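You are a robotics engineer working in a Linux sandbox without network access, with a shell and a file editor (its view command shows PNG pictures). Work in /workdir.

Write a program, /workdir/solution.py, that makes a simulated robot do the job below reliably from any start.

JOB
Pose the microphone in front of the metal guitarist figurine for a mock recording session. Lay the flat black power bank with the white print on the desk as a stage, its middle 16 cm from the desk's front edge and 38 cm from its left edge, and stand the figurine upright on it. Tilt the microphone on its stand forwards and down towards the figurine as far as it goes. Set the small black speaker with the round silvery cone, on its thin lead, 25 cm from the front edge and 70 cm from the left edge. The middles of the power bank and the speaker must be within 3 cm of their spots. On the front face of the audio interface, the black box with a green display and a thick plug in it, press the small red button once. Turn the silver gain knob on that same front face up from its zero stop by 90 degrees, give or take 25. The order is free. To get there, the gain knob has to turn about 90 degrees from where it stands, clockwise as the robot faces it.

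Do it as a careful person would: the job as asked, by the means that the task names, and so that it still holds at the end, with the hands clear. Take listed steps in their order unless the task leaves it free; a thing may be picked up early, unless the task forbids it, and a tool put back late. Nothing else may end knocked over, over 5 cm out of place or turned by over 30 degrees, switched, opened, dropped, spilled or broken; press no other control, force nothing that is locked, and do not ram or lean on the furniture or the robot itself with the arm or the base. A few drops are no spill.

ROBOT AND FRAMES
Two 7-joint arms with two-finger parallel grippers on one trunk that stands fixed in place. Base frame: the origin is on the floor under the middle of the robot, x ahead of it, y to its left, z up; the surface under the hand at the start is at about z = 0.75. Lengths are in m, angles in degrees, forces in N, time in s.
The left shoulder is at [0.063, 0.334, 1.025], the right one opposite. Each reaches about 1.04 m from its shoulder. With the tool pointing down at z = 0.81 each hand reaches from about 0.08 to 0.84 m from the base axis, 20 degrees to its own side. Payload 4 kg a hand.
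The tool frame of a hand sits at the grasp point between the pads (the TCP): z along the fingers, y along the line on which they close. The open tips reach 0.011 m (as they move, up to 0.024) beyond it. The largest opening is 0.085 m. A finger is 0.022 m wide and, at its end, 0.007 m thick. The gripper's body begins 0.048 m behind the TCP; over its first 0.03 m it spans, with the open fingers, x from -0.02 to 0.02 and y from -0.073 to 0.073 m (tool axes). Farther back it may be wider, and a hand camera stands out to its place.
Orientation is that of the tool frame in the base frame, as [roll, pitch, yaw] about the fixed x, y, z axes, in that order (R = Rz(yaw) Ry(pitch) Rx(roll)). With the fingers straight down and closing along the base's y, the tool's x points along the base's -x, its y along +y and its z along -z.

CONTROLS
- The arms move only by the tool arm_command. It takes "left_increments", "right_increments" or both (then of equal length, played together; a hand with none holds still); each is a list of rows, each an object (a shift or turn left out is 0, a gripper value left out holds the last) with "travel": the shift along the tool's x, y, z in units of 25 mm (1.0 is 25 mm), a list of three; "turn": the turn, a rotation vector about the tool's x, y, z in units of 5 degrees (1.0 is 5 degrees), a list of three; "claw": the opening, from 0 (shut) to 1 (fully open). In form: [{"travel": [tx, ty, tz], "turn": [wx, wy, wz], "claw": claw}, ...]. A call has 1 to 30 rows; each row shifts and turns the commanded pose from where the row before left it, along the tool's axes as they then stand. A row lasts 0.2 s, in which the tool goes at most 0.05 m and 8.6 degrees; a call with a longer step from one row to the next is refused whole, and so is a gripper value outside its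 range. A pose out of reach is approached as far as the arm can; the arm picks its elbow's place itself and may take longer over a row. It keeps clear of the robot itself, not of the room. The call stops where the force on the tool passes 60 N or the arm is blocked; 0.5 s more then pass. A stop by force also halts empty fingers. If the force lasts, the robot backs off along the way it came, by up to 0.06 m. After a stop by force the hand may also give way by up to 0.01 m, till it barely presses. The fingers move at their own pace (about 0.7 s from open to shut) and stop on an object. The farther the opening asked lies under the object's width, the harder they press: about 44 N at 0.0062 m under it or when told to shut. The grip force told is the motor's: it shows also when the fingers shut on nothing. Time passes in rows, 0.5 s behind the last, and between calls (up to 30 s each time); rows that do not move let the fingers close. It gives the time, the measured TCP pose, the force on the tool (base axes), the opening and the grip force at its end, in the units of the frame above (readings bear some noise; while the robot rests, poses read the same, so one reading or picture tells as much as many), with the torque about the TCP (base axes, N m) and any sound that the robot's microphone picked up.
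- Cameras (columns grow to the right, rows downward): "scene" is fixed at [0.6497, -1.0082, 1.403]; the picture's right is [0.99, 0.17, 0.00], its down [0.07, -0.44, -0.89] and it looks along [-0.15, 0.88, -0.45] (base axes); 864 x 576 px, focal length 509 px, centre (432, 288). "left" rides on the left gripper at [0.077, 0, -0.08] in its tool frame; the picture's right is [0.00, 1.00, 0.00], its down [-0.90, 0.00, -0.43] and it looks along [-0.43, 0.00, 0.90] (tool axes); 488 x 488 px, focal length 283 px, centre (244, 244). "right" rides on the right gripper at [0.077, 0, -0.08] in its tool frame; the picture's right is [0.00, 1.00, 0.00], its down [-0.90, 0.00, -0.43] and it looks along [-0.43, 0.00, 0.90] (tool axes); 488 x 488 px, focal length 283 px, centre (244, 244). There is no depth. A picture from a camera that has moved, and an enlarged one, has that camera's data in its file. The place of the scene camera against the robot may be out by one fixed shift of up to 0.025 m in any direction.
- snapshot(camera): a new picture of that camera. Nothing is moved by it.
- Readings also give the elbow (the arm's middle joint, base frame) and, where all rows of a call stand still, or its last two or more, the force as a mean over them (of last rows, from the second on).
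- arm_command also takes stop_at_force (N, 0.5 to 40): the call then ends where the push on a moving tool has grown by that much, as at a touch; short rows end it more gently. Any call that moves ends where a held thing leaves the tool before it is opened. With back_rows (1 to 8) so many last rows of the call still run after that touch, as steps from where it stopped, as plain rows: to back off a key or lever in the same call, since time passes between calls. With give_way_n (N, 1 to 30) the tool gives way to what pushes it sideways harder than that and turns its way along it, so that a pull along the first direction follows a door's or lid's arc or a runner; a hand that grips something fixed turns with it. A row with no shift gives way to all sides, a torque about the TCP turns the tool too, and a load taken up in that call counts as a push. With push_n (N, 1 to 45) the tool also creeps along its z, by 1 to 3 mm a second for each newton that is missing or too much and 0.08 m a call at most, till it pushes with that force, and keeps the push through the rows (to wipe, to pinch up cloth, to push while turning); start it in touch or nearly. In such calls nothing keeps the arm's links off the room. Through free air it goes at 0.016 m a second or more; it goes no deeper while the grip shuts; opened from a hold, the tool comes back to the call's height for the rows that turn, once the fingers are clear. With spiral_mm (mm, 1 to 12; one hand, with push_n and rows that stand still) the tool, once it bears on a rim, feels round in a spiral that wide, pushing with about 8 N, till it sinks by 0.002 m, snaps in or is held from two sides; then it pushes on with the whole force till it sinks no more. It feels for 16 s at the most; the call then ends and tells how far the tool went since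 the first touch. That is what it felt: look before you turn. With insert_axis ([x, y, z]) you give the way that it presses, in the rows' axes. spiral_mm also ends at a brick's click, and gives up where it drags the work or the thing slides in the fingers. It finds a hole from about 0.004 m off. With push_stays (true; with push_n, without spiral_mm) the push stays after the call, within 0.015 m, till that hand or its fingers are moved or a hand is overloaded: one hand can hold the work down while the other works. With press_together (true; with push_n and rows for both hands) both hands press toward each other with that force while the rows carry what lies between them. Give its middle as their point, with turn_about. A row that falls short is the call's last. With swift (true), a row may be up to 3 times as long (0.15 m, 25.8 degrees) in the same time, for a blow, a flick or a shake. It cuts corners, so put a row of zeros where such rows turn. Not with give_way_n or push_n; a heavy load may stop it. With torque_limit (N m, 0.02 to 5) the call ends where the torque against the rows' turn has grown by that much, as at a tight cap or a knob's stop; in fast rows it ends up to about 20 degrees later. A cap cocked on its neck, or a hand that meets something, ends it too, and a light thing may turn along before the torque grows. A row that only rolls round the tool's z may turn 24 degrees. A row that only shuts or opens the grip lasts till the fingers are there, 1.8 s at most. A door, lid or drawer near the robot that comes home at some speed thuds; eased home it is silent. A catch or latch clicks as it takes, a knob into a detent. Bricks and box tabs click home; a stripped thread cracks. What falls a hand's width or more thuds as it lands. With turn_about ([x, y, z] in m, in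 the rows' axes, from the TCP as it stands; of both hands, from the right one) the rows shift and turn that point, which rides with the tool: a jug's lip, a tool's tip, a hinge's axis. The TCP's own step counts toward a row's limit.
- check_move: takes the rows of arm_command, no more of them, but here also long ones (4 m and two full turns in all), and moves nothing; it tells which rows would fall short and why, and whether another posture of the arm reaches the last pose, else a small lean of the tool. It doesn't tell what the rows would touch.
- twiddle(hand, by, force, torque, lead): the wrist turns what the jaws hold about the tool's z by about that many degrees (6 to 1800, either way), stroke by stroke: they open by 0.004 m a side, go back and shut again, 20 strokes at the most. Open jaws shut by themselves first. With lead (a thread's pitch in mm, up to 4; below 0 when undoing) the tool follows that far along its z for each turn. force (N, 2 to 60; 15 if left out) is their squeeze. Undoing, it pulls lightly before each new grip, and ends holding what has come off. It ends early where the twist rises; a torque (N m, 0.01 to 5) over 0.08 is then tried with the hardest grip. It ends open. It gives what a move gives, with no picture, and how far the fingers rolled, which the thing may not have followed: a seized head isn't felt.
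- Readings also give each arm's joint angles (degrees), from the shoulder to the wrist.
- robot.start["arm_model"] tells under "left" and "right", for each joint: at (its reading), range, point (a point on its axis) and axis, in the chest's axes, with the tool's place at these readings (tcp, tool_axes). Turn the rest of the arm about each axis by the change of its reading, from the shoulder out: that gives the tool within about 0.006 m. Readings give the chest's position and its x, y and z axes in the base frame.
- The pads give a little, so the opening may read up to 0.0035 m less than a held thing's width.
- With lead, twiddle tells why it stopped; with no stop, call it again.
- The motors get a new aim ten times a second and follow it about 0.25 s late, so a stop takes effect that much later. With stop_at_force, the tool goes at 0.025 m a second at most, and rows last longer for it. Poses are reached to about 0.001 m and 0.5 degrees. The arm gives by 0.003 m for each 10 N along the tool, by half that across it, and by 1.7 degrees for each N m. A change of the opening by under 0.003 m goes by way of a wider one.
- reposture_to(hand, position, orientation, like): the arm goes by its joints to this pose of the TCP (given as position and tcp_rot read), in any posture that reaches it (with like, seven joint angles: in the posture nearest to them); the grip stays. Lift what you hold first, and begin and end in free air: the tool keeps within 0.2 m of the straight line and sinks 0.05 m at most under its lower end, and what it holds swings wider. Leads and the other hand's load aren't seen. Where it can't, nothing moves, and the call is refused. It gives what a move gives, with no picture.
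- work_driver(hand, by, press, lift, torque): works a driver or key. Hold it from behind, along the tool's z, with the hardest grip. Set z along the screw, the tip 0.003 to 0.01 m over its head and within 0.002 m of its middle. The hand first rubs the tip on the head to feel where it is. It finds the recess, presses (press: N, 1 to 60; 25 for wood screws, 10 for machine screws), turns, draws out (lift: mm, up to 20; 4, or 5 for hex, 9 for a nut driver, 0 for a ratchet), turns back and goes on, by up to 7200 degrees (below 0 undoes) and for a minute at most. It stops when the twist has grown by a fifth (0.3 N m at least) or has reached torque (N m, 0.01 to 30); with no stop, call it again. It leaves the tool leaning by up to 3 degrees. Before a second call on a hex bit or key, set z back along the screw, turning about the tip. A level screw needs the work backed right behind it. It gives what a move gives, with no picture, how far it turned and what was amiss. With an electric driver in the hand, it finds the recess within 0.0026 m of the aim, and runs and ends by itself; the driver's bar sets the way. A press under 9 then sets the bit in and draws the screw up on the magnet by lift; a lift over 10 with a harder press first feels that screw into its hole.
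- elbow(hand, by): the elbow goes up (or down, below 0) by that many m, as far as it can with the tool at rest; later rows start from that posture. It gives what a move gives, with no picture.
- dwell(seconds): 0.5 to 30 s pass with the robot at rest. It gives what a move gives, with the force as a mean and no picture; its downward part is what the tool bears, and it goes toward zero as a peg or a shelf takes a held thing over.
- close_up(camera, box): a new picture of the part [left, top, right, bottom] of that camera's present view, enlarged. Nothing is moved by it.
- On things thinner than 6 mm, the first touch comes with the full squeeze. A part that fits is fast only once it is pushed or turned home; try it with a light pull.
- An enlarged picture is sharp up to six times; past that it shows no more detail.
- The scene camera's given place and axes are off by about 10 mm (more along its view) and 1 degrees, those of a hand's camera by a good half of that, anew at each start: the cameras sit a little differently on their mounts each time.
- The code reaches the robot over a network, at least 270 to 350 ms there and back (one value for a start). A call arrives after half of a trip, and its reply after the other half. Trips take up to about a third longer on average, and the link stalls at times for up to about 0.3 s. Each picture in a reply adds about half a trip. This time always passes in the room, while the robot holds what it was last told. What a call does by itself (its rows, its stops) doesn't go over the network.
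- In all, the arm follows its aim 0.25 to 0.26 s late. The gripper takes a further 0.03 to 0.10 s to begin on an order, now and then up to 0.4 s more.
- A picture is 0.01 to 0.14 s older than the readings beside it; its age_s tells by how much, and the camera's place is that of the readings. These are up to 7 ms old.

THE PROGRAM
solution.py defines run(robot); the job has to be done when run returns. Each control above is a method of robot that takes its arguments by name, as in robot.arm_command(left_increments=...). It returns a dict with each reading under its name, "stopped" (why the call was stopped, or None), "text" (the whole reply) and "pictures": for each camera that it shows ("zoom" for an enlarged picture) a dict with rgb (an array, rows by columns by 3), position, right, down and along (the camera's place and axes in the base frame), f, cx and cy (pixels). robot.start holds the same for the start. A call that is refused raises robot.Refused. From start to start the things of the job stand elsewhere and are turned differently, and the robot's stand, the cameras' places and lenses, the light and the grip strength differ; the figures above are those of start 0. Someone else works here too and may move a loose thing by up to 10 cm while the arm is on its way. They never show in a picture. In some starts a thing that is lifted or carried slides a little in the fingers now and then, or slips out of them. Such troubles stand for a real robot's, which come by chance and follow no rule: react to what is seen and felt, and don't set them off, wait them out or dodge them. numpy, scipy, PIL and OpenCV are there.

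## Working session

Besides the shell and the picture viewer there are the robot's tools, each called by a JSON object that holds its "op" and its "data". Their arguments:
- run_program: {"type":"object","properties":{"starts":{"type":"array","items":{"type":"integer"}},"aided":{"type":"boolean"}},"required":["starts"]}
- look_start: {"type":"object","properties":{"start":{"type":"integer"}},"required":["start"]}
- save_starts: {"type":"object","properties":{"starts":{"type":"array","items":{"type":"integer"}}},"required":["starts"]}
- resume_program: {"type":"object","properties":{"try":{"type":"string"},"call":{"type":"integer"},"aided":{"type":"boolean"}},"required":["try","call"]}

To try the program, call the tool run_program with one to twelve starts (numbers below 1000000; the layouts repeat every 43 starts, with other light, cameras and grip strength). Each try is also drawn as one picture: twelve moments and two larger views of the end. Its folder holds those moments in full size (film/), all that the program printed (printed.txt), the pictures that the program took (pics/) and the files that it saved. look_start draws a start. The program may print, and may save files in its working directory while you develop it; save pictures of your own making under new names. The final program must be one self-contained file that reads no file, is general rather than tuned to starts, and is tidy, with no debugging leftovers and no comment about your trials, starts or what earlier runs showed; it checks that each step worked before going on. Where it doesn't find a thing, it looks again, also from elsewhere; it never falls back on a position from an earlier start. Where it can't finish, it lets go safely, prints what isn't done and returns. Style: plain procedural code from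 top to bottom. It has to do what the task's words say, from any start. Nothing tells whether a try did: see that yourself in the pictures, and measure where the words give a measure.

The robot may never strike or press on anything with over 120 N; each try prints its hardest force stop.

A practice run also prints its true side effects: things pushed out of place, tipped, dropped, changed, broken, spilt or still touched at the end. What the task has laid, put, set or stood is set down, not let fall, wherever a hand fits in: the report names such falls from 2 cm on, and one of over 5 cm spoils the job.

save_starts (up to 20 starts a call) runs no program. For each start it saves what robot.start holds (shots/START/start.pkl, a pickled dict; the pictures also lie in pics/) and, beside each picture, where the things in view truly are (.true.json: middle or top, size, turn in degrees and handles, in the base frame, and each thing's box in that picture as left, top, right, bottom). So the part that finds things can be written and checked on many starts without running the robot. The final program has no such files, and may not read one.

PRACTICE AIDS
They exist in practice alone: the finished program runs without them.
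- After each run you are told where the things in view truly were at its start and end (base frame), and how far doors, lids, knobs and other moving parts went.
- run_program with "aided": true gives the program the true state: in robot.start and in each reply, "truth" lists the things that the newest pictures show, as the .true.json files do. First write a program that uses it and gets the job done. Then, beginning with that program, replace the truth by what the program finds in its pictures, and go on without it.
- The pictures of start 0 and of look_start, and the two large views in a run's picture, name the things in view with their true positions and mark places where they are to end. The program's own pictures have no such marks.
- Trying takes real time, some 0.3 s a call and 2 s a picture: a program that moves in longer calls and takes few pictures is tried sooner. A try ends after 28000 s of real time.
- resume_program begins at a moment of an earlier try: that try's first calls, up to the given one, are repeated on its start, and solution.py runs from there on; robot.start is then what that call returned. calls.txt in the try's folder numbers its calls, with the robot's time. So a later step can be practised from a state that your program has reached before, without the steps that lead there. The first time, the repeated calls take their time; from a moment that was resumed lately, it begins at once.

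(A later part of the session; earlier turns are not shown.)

View /workdir/pics/m0.png

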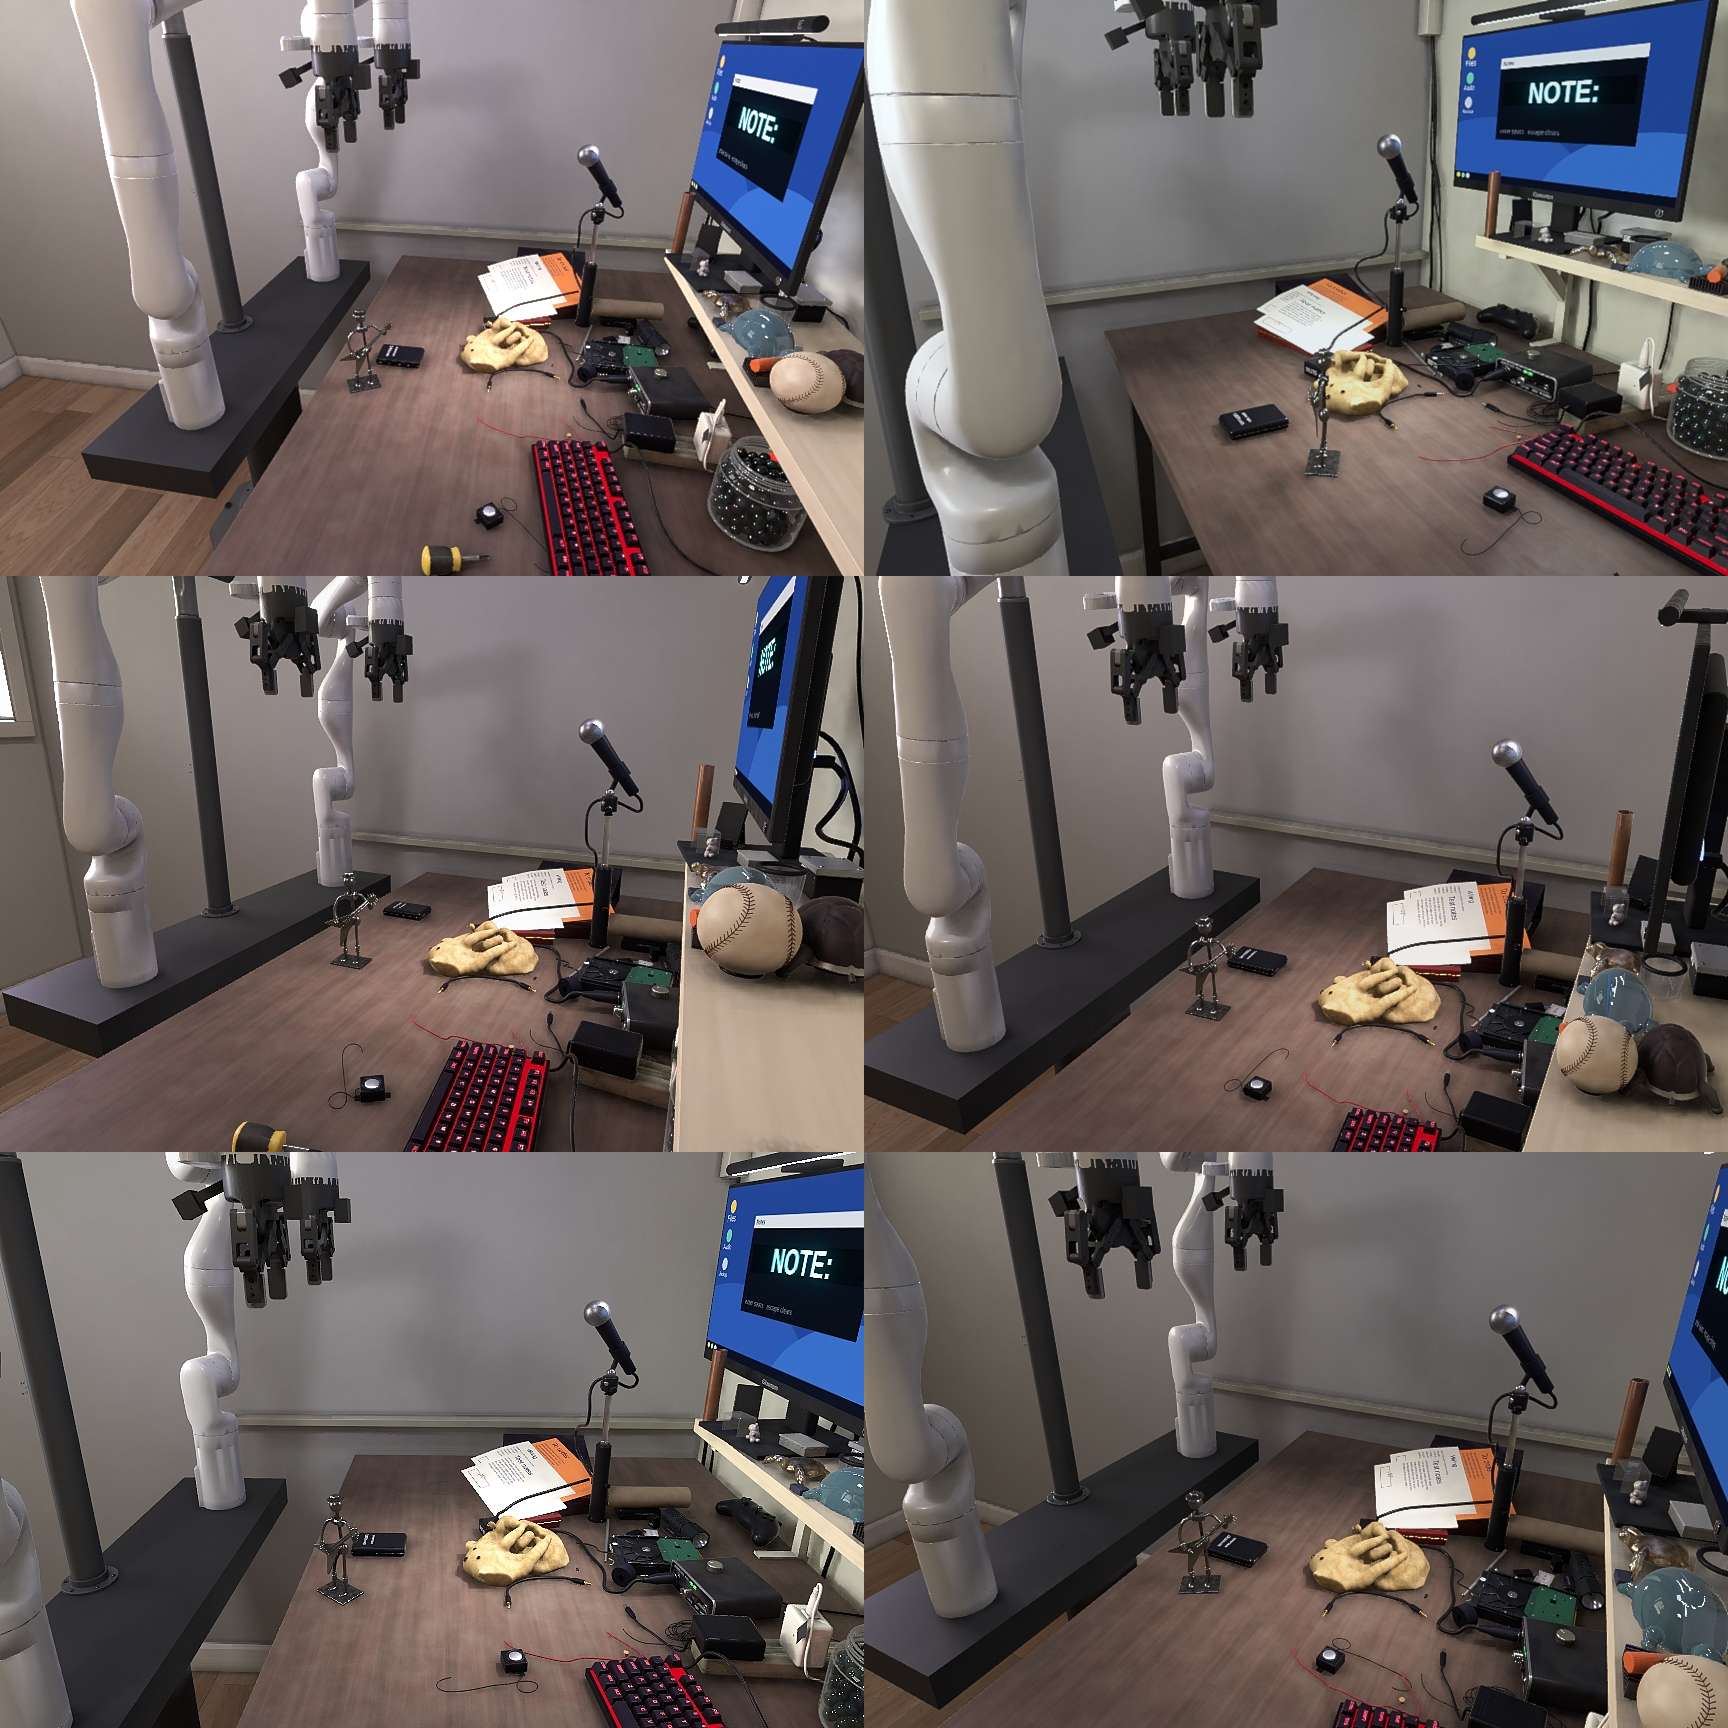

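```bash
mkdir -p /workdir/dev; cd /workdir; cat > dev/lib.py <<'EOF'
import numpy as np, cv2, pickle
from scipy.spatial.transform import Rotation as Rot

S = {}
def note(r):
    S.update({k: v for k, v in r.items() if k != 'pictures'})
    return r
def pose(hand):
    return np.array(S[hand + '_position'], float), Rot.from_euler('xyz', S[hand + '_tcp_rot'], degrees=True).as_matrix()
def rv(axis, deg):
    axis = np.array(axis, float)
    return Rot.from_rotvec(axis / np.linalg.norm(axis) * np.radians(deg)).as_matrix()
DOWN = np.diag([-1., 1, -1])
def tool(yaw=0, lean=0, roll=0):
    """lean: fingers swing from down towards heading yaw"""
    return rv([0, 0, 1], yaw) @ rv([0, 1, 0], -lean) @ DOWN @ rv([0, 0, 1], roll)
def rows_to(p0, R0, p1, R1, step=0.04, turn=8.0, claw=None):
    w = Rot.from_matrix(R0.T @ R1).as_rotvec()
    n = int(max(1, np.ceil(np.linalg.norm(p1 - p0) / step), np.ceil(np.degrees(np.linalg.norm(w)) / turn)))
    rows = []
    R = R0
    dR = Rot.from_rotvec(w / n).as_matrix()
    for i in range(n):
        row = {'travel': (R.T @ (p1 - p0) / n / 0.025).tolist(), 'turn': (np.degrees(w) / n / 5).tolist()}
        if claw is not None: row['claw'] = claw
        rows.append(row)
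        R = R @ dR
    return rows
def move(robot, hand, p=None, R=None, step=0.04, turn=8.0, claw=None, **kw):
    p0, R0 = pose(hand)
    p = p0 if p is None else np.array(p, float)
    R = R0 if R is None else R
    rows = rows_to(p0, R0, p, R, step, turn, claw)
    for i in range(0, len(rows), 30):
        r = note(robot.arm_command(**{hand + '_increments': rows[i:i + 30]}, **kw))
        if r['stopped']: break
    p1, R1 = pose(hand)
    print(f"t={S['clock']:.1f} {hand} ->", p1.round(4), 'err', ((p1 - p) * 1000).round(1), round(np.degrees(Rot.from_matrix(R1.T @ R).magnitude()), 2), 'F', S[hand + '_contact_force'], 'T', S[hand + '_ft_torque'], 'w', S[hand + '_width'], 'q', S[hand + '_joint angles'], r['stopped'], list(r.get('pictures', {})))
    return r
def shot(robot, cam, name=None, box=None):
    r = note(robot.snapshot(camera=cam) if box is None else robot.close_up(camera=cam, box=box))
    pic = list(r['pictures'].values())[0]
    if name:
        pickle.dump(dict(pic=pic, state={k: v for k, v in S.items()}), open(name + '.pkl', 'wb'))
    return pic
def truth(name):
    return [t for t in S['truth'] if t['name'] == name][0]
EOF
cat > dev/e1.py <<'EOF'
def run(robot):
    note(robot.start)
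    print(S['truth'])
    T = {t['name']: t for t in (S['truth'] if isinstance(S['truth'], list) else S['truth']['things'])}
    k = np.array(T['gain knob']['centre']); f = np.array(T['guitarist figurine']['centre']); s = np.array(T['small speaker']['centre']); b = np.array(T['power bank']['centre'])
    for n in ['guitarist figurine', 'microphone']:
        pass
    shot(robot, 'scene', box=[310, 295, 454, 400])
    shot(robot, 'scene', box=[520, 130, 690, 250])
    shot(robot, 'scene', box=[570, 340, 720, 460])
    move(robot, 'left', [0.37, 0.3, 1.24])
    r = move(robot, 'right', [s[0] - 0.02, s[1], 1.05])
    print(r['text'])
    move(robot, 'right', [s[0] - 0.02, s[1], 0.87])
    shot(robot, 'right')
    move(robot, 'right', [k[0] - 0.2, k[1] - 0.03, 1.0], tool(9, 10))
    shot(robot, 'right')
    move(robot, 'right', [k[0] - 0.13, k[1] - 0.02, 0.87], tool(9, 20))
    shot(robot, 'right')
    shot(robot, 'right', box=[144, 144, 344, 344])
    print(S['text'])
EOF
cat dev/lib.py dev/e1.py > solution.py
```

```text
(no output)
```

{"op": "run_program", "data": {"starts": [0], "aided": true}}

```text
start 0: the program ran to its end; ended at 18 s after 12 calls; force stops 0; side effects: none; picture: runs/002_start0/film.png
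truly, at the start (base frame, m): power bank middle [0.405, -0.089, 0.76], turned -90.0 degrees; desk front strip top [0.405, -0.35, 0.75], turned -90.0 degrees; guitarist figurine middle [0.363, -0.19, 0.839], turned 5.0 degrees; microphone middle [0.806, 0.145, 1.135], turned to -20.0 degrees (shut -25.0, open 25.0); gain knob middle [0.891, -0.153, 0.774], turned to 0.0 degrees (shut 0.0, open 270.0); small speaker middle [0.639, -0.478, 0.758], turned -139.0 degrees
truly, at the end (base frame, m): power bank middle [0.405, -0.089, 0.76], turned -90.0 degrees; desk front strip top [0.405, -0.35, 0.75], turned -90.0 degrees; guitarist figurine middle [0.363, -0.19, 0.839], turned 5.0 degrees; microphone middle [0.806, 0.145, 1.135], turned to -20.0 degrees (shut -25.0, open 25.0); phantom power button middle [0.899, -0.174, 0.774], slid to -0.0 (shut 0.0, open 0.003); gain knob middle [0.891, -0.153, 0.774], turned to 0.0 degrees (shut 0.0, open 270.0); small speaker middle [0.639, -0.478, 0.758], turned -139.0 degrees; barrel plug middle [0.797, -0.178, 0.754], turned -80.0 degrees; cable strap roll middle [0.809, -0.094, 0.768], turned -39.0 degrees; jack plug middle [0.74, -0.097, 0.755], turned -25.0 degrees; adapter cord middle [0.825, -0.247, 0.76]; wooden plug middle [0.765, -0.275, 0.752], turned -90.0 degrees; microphone plug middle [0.868, -0.112, 0.774], turned -81.0 degrees; red wire middle [0.713, -0.288, 0.762]; wire connector middle [0.741, -0.052, 0.751], turned -95.0 degrees; thin wire middle [0.865, -0.248, 0.752]
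truly, parts that move: microphone turns from -25 (shut) to 25 (open) degrees: -20 at the start, -20 to -20 on the way, -20 at the end; gain knob turns from 0 (shut) to 270 (open) degrees: 0 at the start, 0 to 0 on the way, 0 at the end; phantom power button slides from 0 (shut) to 3 (open) mm: -0 at the start, -0 to -0 on the way, -0 at the end; space key slides from 0 (shut) to 4 (open) mm: -0 at the start, -0 to -0 on the way, -0 at the end; right alt key slides from 0 (shut) to 4 (open) mm: -0 at the start, -0 to -0 on the way, -0 at the end; n key slides from 0 (shut) to 4 (open) mm: -0 at the start, -0 to -0 on the way, -0 at the end; b key slides from 0 (shut) to 4 (open) mm: -0 at the start, -0 to -0 on the way, -0 at the end; m key slides from 0 (shut) to 4 (open) mm: -0 at the start, -0 to -0 on the way, -0 at the end
oot_top_z': [0.75, 0.77]}, {'name': 'desk front strip', 'top': [0.405, -0.35, 0.75], 'size': [1.2, 0.25], 'yaw': -90.0}, {'name': 'guitarist figurine', 'centre': [0.363, -0.19, 0.839], 'size': [0.104, 0.069, 0.177], 'yaw': 5.0, 'tilt': 0, 'foot_top_z': [0.75, 0.927]}, {'name': 'microphone', 'centre': [0.806, 0.145, 1.135], 'handles': [[0.808, 0.146, 1.134]], 'moves': 'turns', 'axis': [0.3, -0.95, 0.0], 'pivot': [0.82, 0.149, 1.058], 'now': -20.0, 'shut_open': [-25.0, 25.0]}, {'name': 'gain knob', 'centre': [0.891, -0.153, 0.774], 'handles': [[0.89, -0.153, 0.774]], 'moves': 'turns', 'axis': [0.99, 0.16, 0.0], 'pivot': [0.897, -0.152, 0.774], 'now': 0.0, 'shut_open': [0.0, 270.0]}, {'name': 'small speaker', 'centre': [0.639, -0.478, 0.758], 'size': [0.044, 0.031, 0.016], 'yaw': -139.0, 'tilt': 0, 'foot_top_z': [0.75, 0.766]}]
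t=3.6 left -> [0.3692 0.301  1.2412] err [-0.8  1.   1.2] 0.1 F [0.8, -0.3, -0.7] T [0.0, 0.0, -0.04] w 0.0852 q [7.0, 1.9, 2.1, 68.5, -0.2, 109.5, 175.1] None []
t=7.8 right -> [ 0.6163 -0.4763  1.0493] err [-2.7  1.7 -0.7] 0.0 F [0.6, -0.7, 0.1] T [0.02, -0.01, 0.01] w 0.0849 q [-34.2, 46.8, -54.8, 49.7, 36.9, 97.0, 175.3] None []
clock: 7.8
left_position: [0.3693, 0.3009, 1.2412]
left_tcp_rot: [-180.0, 0.0, -180.0]
left_contact_force: [0.6, 0.4, -0.4]
left_ft_torque: [0.03, 0.0, 0.0]
left_width: 0.0852
left_grip_force: 0.1
left_joint angles: [7.1, 1.9, 2.0, 68.5, -0.1, 109.6, 175.0]
left_elbow: [0.0733, 0.3369, 1.4451]
right_position: [0.6163, -0.4763, 1.0493]
right_tcp_rot: [180.0, 0.0, -180.0]
right_contact_force: [0.6, -0.7, 0.1]
right_ft_torque: [0.02, -0.01, 0.01]
right_width: 0.0849
right_grip_force: 0.1
right_joint angles: [-34.2, 46.8, -54.8, 49.7, 36.9, 97.0, 175.3]
right_elbow: [0.3072, -0.5061, 1.3135]
right joints allow a turn about the tool's z of: [360.0, 0.0]
chest position: [-0.0001, -0.0002, 1.0246]
chest axes: [[1.0, 0.0, 0.0], [0.0, 1.0, 0.0], [0.0, 0.0, 1.0]]
t=10.4 right -> [ 0.6207 -0.48    0.8709] err [ 1.7 -2.   0.9] 0.0 F [0.1, 0.8, -0.1] T [0.02, -0.01, 0.01] w 0.0849 q [-37.7, 55.2, -50.4, 69.9, 41.4, 72.8, 168.4] None []
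t=13.6 right -> [ 0.6919 -0.1839  0.9992] err [ 0.9 -0.9 -0.8] 0.24 F [-0.3, -0.2, -0.2] T [0.06, -0.04, -0.01] w 0.0849 q [-5.4, 50.6, -52.1, 52.2, 41.6, 81.8, 155.7] None []
t=16.5 right -> [ 0.762  -0.1728  0.8722] err [1.  0.2 2.2] 0.1 F [0.0, -0.6, 0.2] T [-0.04, -0.06, 0.0] w 0.0849 q [-5.8, 59.2, -47.4, 61.8, 51.9, 57.0, 147.9] None []
2.44 times; it has an f, cx and cy of its own
```

```bash
cd /workdir; ls -R runs/002_start0; cat runs/002_start0/calls.txt | cut -c1-300
```

```text
runs/002_start0:
calls.txt
film
film.png
pics
printed.txt
solution.py

runs/002_start0/film:
00_0s.png
01_0s.png
02_8s.png
03_8s.png
04_8s.png
05_8s.png
06_14s.png
07_14s.png
08_14s.png
09_14s.png
10_18s.png
11_18s.png

runs/002_start0/pics:
000_left.json
000_left.png
000_right.json
000_right.png
000_scene.json
000_scene.png
001_zoom.json
001_zoom.png
002_zoom.json
002_zoom.png
003_zoom.json
003_zoom.png
008_right.json
008_right.png
011_right.json
011_right.png
013_right.json
013_right.png
014_zoom.json
014_zoom.png
1 0.2 s close_up
2 0.7 s close_up
3 1.2 s close_up
4 3.6 s arm_command
5 7.8 s arm_command
6 10.4 s arm_command
7 10.8 s snapshot
8 13.6 s arm_command
9 13.9 s snapshot
10 16.5 s arm_command
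11 16.8 s snapshot
12 17.3 s close_up
```

View /workdir/runs/002_start0/film.png

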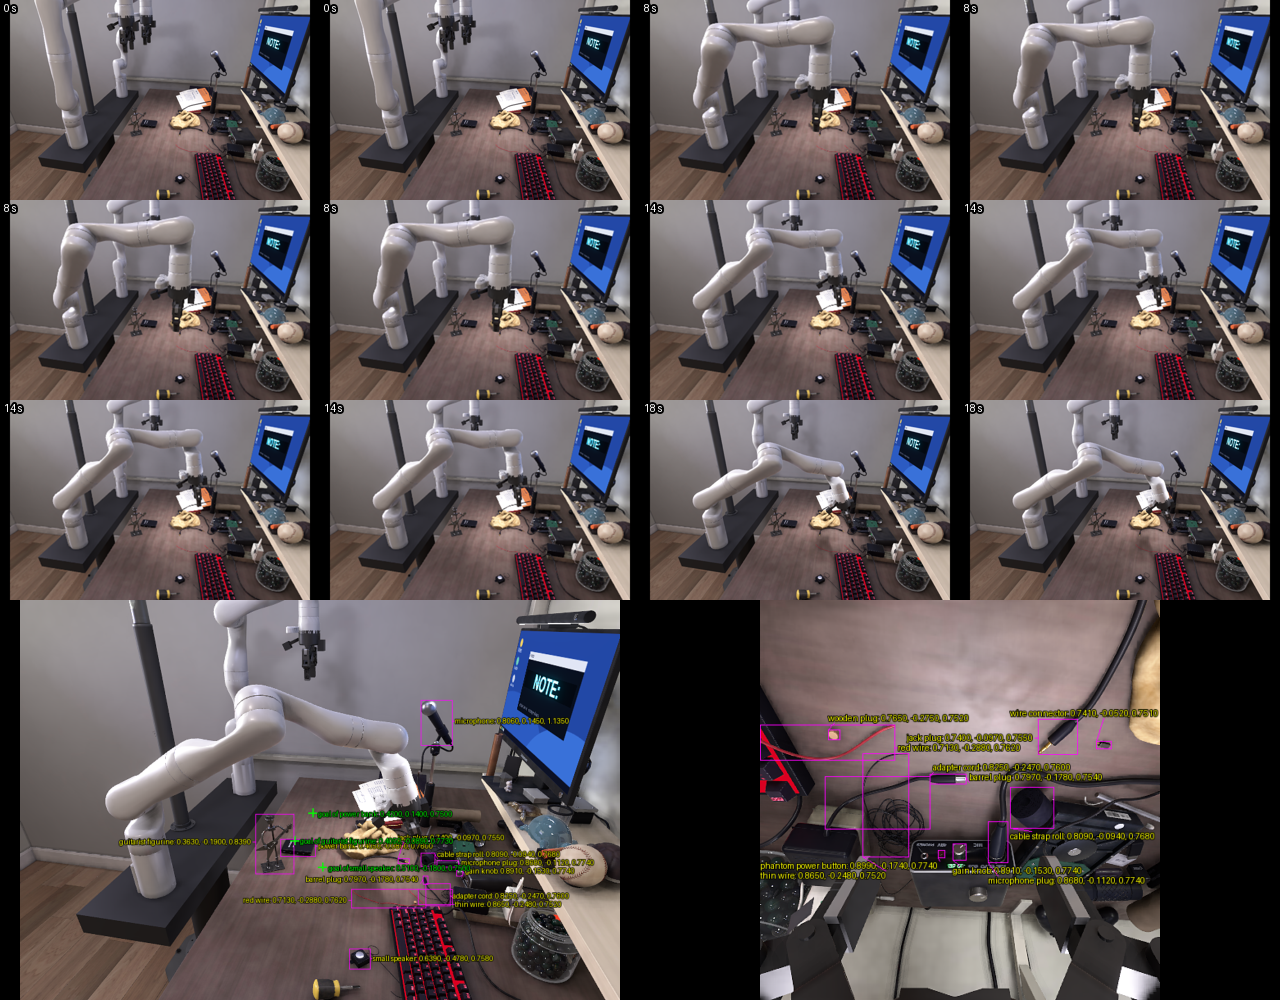

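```bash
cd /workdir; cat > dev/mont.py <<'EOF'
import sys
from PIL import Image
out, cols = sys.argv[1], int(sys.argv[2])
ims=[Image.open(f).convert('RGB') for f in sys.argv[3:]]
w=max(i.width for i in ims); h=max(i.height for i in ims)
W=Image.new('RGB',(w*cols,h*((len(ims)+cols-1)//cols)))
for k,i in enumerate(ims): W.paste(i,(w*(k%cols),h*(k//cols)))
W.save('/workdir/pics/'+out)
EOF
cd runs/002_start0/pics; python3 /workdir/dev/mont.py a.png 2 00?_zoom.png; python3 /workdir/dev/mont.py b.png 2 008_right.png 011_right.png 013_right.png 014_zoom.png; cat 014_zoom.json 013_right.json
```

```text
{"position": [0.6639, -0.1876, 0.9197], "right": [-0.1563, 0.9877, -0.0007], "down": [0.6925, 0.11, 0.7129], "along": [0.7042, 0.1111, -0.7012], "f": 690.5, "cx": 244.0, "cy": 244.0, "age_s": 0.04}{"position": [0.6639, -0.1876, 0.9197], "right": [-0.1564, 0.9877, -0.0007], "down": [0.6925, 0.1101, 0.7129], "along": [0.7042, 0.1111, -0.7012], "f": 283.0, "cx": 244.0, "cy": 244.0, "age_s": 0.048}
```

View /workdir/pics/a.png

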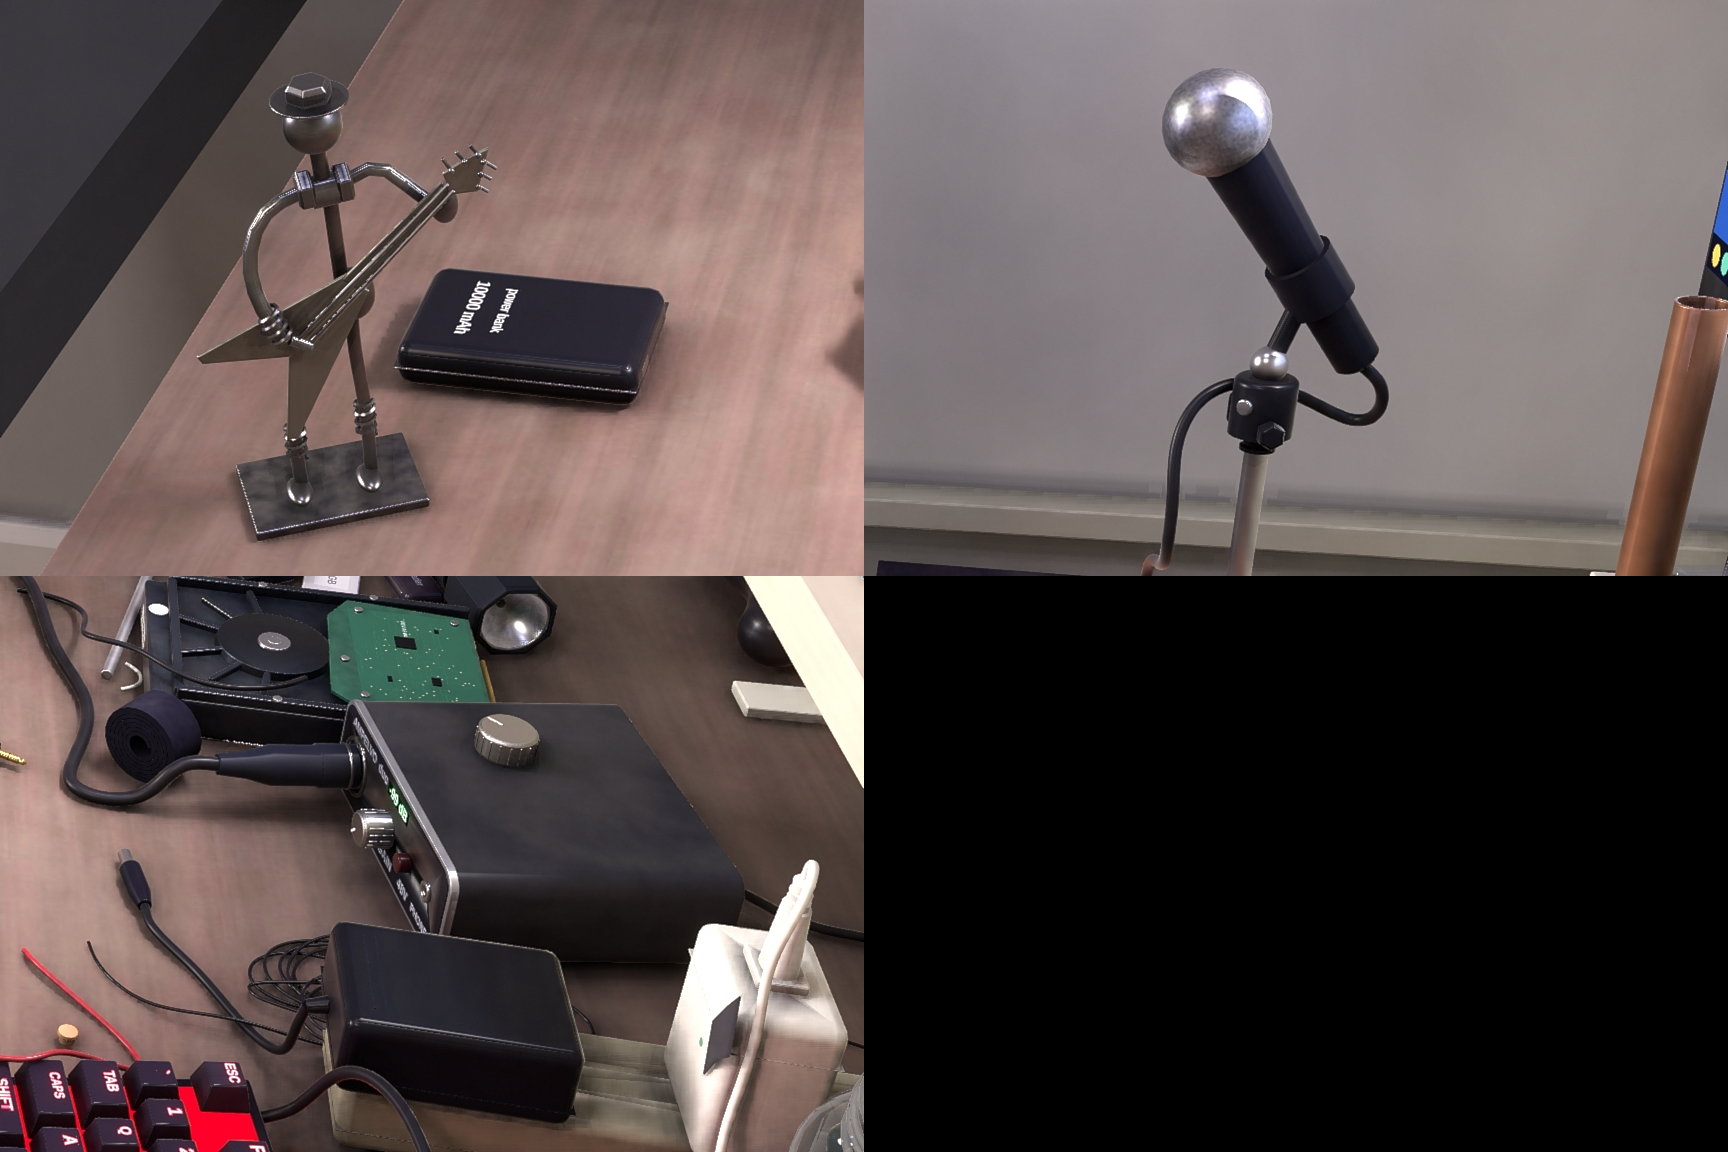

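View /workdir/pics/b.png

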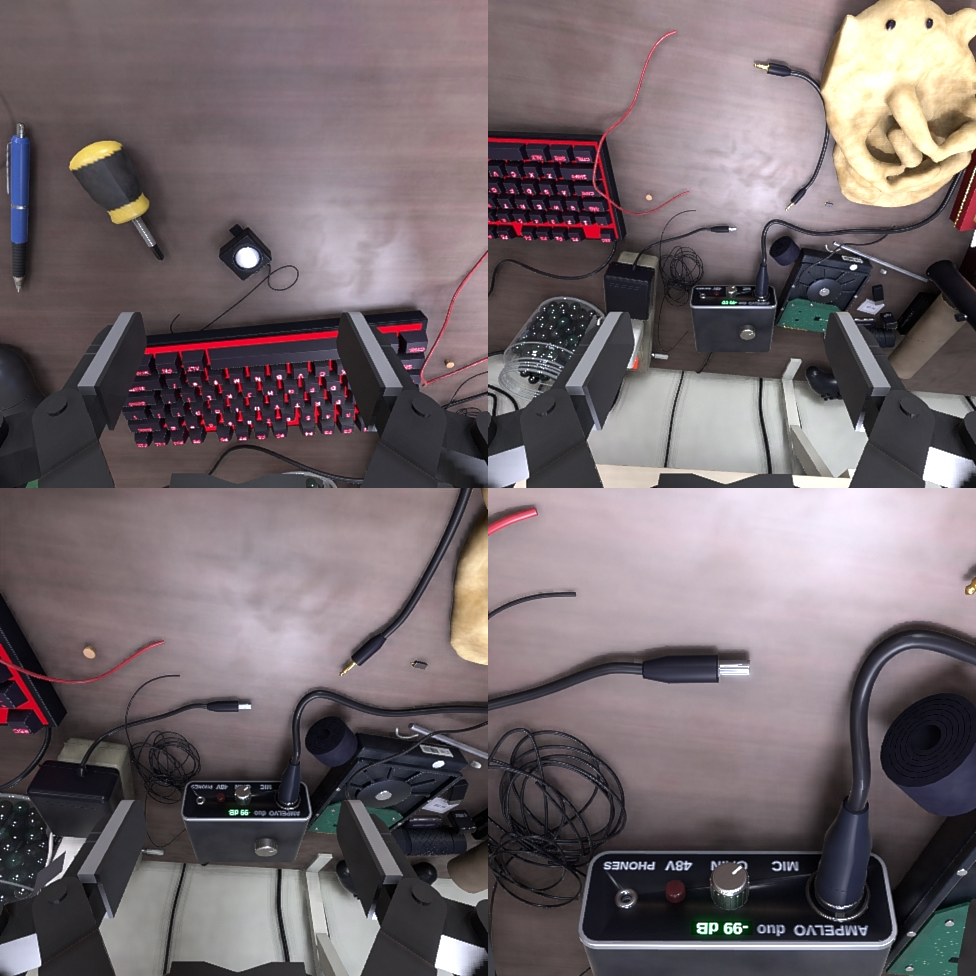

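```bash
cd /workdir; cat > dev/e2.py <<'EOF'
def claw(robot, hand, w):
    r = note(robot.arm_command(**{hand + '_increments': [{'claw': w / 0.085}]}))
    print('claw', w, S[hand + '_width'], S[hand + '_grip_force'], S[hand + '_contact_force'], S[hand + '_ft_torque'], r['stopped'])
def run(robot):
    note(robot.start)
    T = {t['name']: t for t in S['truth']}
    k = np.array(T['gain knob']['centre']); f = np.array(T['guitarist figurine']['centre']); s = np.array(T['small speaker']['centre']); b = np.array(T['power bank']['centre'])
    for h in ('left', 'right'):
        pickle.dump(dict(pic=robot.start['pictures'][h], state=dict(S)), open(h + '0.pkl', 'wb'))
    for h, sg in (('left', 1), ('right', -1)):
        move(robot, h, [0.40, sg * 0.33, 1.15], tool(0, 0, -sg * 80))
        shot(robot, h, h + '1')
        move(robot, h, [0.48, sg * 0.30, 1.12], tool(0, 25, -sg * 180))
        shot(robot, h, h + '2')
        move(robot, h, [0.50, sg * 0.10, 1.08], tool(0, 25, -sg * 180))
        shot(robot, h, h + '3')
        move(robot, h, [0.55, sg * 0.25, 1.10], tool(0, 55, -sg * 180))
        shot(robot, h, h + '4')
    a = np.array([0.987, 0.160, 0])
    R = tool(9.2, 55, 180)
    move(robot, 'right', k - a * 0.16 + [0, 0, 0.09], tool(9.2, 65, 180))
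    shot(robot, 'right', 'right5')
    move(robot, 'right', k - a * 0.08 + [0, 0, 0.04], R)
    shot(robot, 'right', 'right6')
    shot(robot, 'right', 'right6z', box=[144, 100, 344, 300])
    shot(robot, 'scene', box=[480, 280, 720, 440])
    claw(robot, 'right', 0)
    shot(robot, 'right', 'right7')
    shot(robot, 'right', 'right7z', box=[184, 270, 304, 390])
    shot(robot, 'scene', box=[480, 280, 720, 440])
EOF
cat dev/lib.py dev/e2.py > solution.py
```

```text
(no output)
```

{"op": "run_program", "data": {"starts": [0], "aided": true}}

```text
start 0: the program ran to its end; ended at 36 s after 26 calls; force stops 0; side effects: none; picture: runs/003_start0/film.png
truly, at the start (base frame, m): power bank middle [0.405, -0.089, 0.76], turned -90.0 degrees; desk front strip top [0.405, -0.35, 0.75], turned -90.0 degrees; guitarist figurine middle [0.363, -0.19, 0.839], turned 5.0 degrees; microphone middle [0.806, 0.145, 1.135], turned to -20.0 degrees (shut -25.0, open 25.0); gain knob middle [0.891, -0.153, 0.774], turned to 0.0 degrees (shut 0.0, open 270.0); small speaker middle [0.639, -0.478, 0.758], turned -139.0 degrees
truly, at the end (base frame, m): power bank middle [0.405, -0.089, 0.76], turned -90.0 degrees; desk front strip top [0.405, -0.35, 0.75], turned -90.0 degrees; guitarist figurine middle [0.363, -0.19, 0.839], turned 5.0 degrees; microphone middle [0.806, 0.145, 1.135], turned to -20.0 degrees (shut -25.0, open 25.0); phantom power button middle [0.899, -0.174, 0.774], slid to -0.0 (shut 0.0, open 0.003); gain knob middle [0.891, -0.153, 0.774], turned to 0.0 degrees (shut 0.0, open 270.0); small speaker middle [0.639, -0.478, 0.758], turned -139.0 degrees; barrel plug middle [0.797, -0.178, 0.754], turned -80.0 degrees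; cable strap roll middle [0.809, -0.094, 0.768], turned -39.0 degrees; microphone plug middle [0.868, -0.112, 0.774], turned -81.0 degrees; adapter cord middle [0.825, -0.247, 0.76]; coiled thin wire middle [0.881, -0.223, 0.752]; thin wire middle [0.865, -0.248, 0.752]; tangled thin wire middle [0.883, -0.237, 0.754]; jack plug middle [0.74, -0.097, 0.755], turned -25.0 degrees; wooden plug middle [0.765, -0.275, 0.752], turned -90.0 degrees
truly, parts that move: microphone turns from -25 (shut) to 25 (open) degrees: -20 at the start, -20 to -20 on the way, -20 at the end; gain knob turns from 0 (shut) to 270 (open) degrees: 0 at the start, 0 to 0 on the way, 0 at the end; microphone pole slides from 0 (shut) to 60 (open) mm: -0 at the start, -0 to -0 on the way, -0 at the end; mute button slides from 0 (shut) to 3 (open) mm: -0 at the start, -0 to -0 on the way, -0 at the end; head thumb screw turns from 0 (shut) to 180 (open) degrees: 0 at the start, 0 to 0 on the way, 0 at the end; phantom power button slides from 0 (shut) to 3 (open) mm: -0 at the start, -0 to -0 on the way, -0 at the end; tilde key slides from 0 (shut) to 4 (open) mm: -0 at the start, -0 to -0 on the way, -0 at the end; tab key slides from 0 (shut) to 4 (open) mm: -0 at the start, -0 to -0 on the way, -0 at the end
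t=2.7 left -> [0.3995 0.331  1.1498] err [-0.5  1.  -0.2] 0.36 F [-0.8, 0.1, -0.9] T [-0.01, -0.02, 0.0] w 0.0852 q [9.1, 3.4, 10.6, 84.0, -0.9, 92.9, 101.4] None []
t=6.6 left -> [0.4798 0.2997 1.1209] err [-0.2 -0.3  0.9] 0.45 F [0.0, 0.4, 0.4] T [0.02, 0.05, 0.02] w 0.0852 q [10.2, -3.0, 3.8, 101.1, 4.0, 56.9, -7.9] None []
t=9.2 left -> [0.499  0.0984 1.0818] err [-1.  -1.6  1.8] 0.3 F [-0.7, 0.1, 0.0] T [0.02, 0.0, 0.02] w 0.0852 q [28.5, 11.4, -10.4, 92.8, 20.9, 57.3, -46.8] None []
t=12.0 left -> [0.5518 0.252  1.097 ] err [ 1.8  2.  -3. ] 0.28 F [-0.5, 0.2, -0.1] T [0.0, 0.01, -0.01] w 0.0852 q [16.5, -1.8, -1.1, 124.5, 75.6, 14.6, -85.4] None []
t=15.9 right -> [ 0.3995 -0.3312  1.1512] err [-0.5 -1.2  1.2] 0.14 F [0.2, -0.6, 0.7] T [0.02, 0.05, -0.01] w 0.0849 q [13.5, 3.1, 14.9, 84.0, -0.7, 92.9, 101.4] None []
t=20.0 right -> [ 0.481  -0.2976  1.1197] err [ 1.   2.4 -0.3] 0.1 F [-0.4, 0.0, -0.5] T [0.0, 0.02, 0.0] w 0.0849 q [14.5, -2.9, 8.0, 101.1, 3.6, 56.9, -7.7] None []
t=22.6 right -> [ 0.5016 -0.1007  1.0801] err [ 1.6 -0.7  0.1] 0.2 F [0.1, 1.0, 0.6] T [-0.01, -0.01, -0.01] w 0.0849 q [31.8, 11.4, -5.5, 92.7, 19.0, 57.1, -44.9] None []
t=25.5 right -> [ 0.5521 -0.2507  1.0999] err [ 2.1 -0.7 -0.1] 0.24 F [0.3, -0.1, 0.1] T [0.01, 0.02, 0.02] w 0.0849 q [20.8, -2.1, 2.6, 124.3, 74.7, 15.3, -85.0] None []
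t=29.4 right -> [ 0.7318 -0.1794  0.8632] err [-1.3 -0.8 -0.8] 0.25 F [0.4, -0.5, -0.4] T [-0.04, -0.03, -0.04] w 0.0849 q [-6.4, 55.8, -31.5, 113.2, 163.4, 54.5, -147.8] None []
t=31.3 right -> [ 0.8112 -0.1664  0.8145] err [-0.8 -0.6  0.5] 0.24 F [0.6, -0.3, 1.5] T [0.0, 0.04, -0.02] w 0.0849 q [-0.4, 59.4, -24.0, 91.1, 149.5, 28.9, -137.5] None []
claw 0 0.0002 35.4 [-0.2, 0.0, -0.3] [-0.01, 0.01, -0.06] None
```

```bash
cd /workdir/runs/003_start0; ls . pics; cd pics; python3 /workdir/dev/mont.py a.png 4 $(ls *_left.png | tail -4) $(ls *_right.png | tail -7); python3 /workdir/dev/mont.py b.png 2 *_zoom.png
```

```text
.:
calls.txt
film
film.png
left0.pkl
left1.pkl
left2.pkl
left3.pkl
left4.pkl
pics
printed.txt
right0.pkl
right1.pkl
right2.pkl
right3.pkl
right4.pkl
right5.pkl
right6.pkl
right6z.pkl
right7.pkl
right7z.pkl
solution.py

pics:
000_left.json
000_left.png
000_right.json
000_right.png
000_scene.json
000_scene.png
002_left.json
002_left.png
005_left.json
005_left.png
007_left.json
007_left.png
010_left.json
010_left.png
012_right.json
012_right.png
015_right.json
015_right.png
017_right.json
017_right.png
020_right.json
020_right.png
022_right.json
022_right.png
025_right.json
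025_right.png
026_zoom.json
026_zoom.png
027_zoom.json
027_zoom.png
029_right.json
029_right.png
030_zoom.json
030_zoom.png
031_zoom.json
031_zoom.png
```

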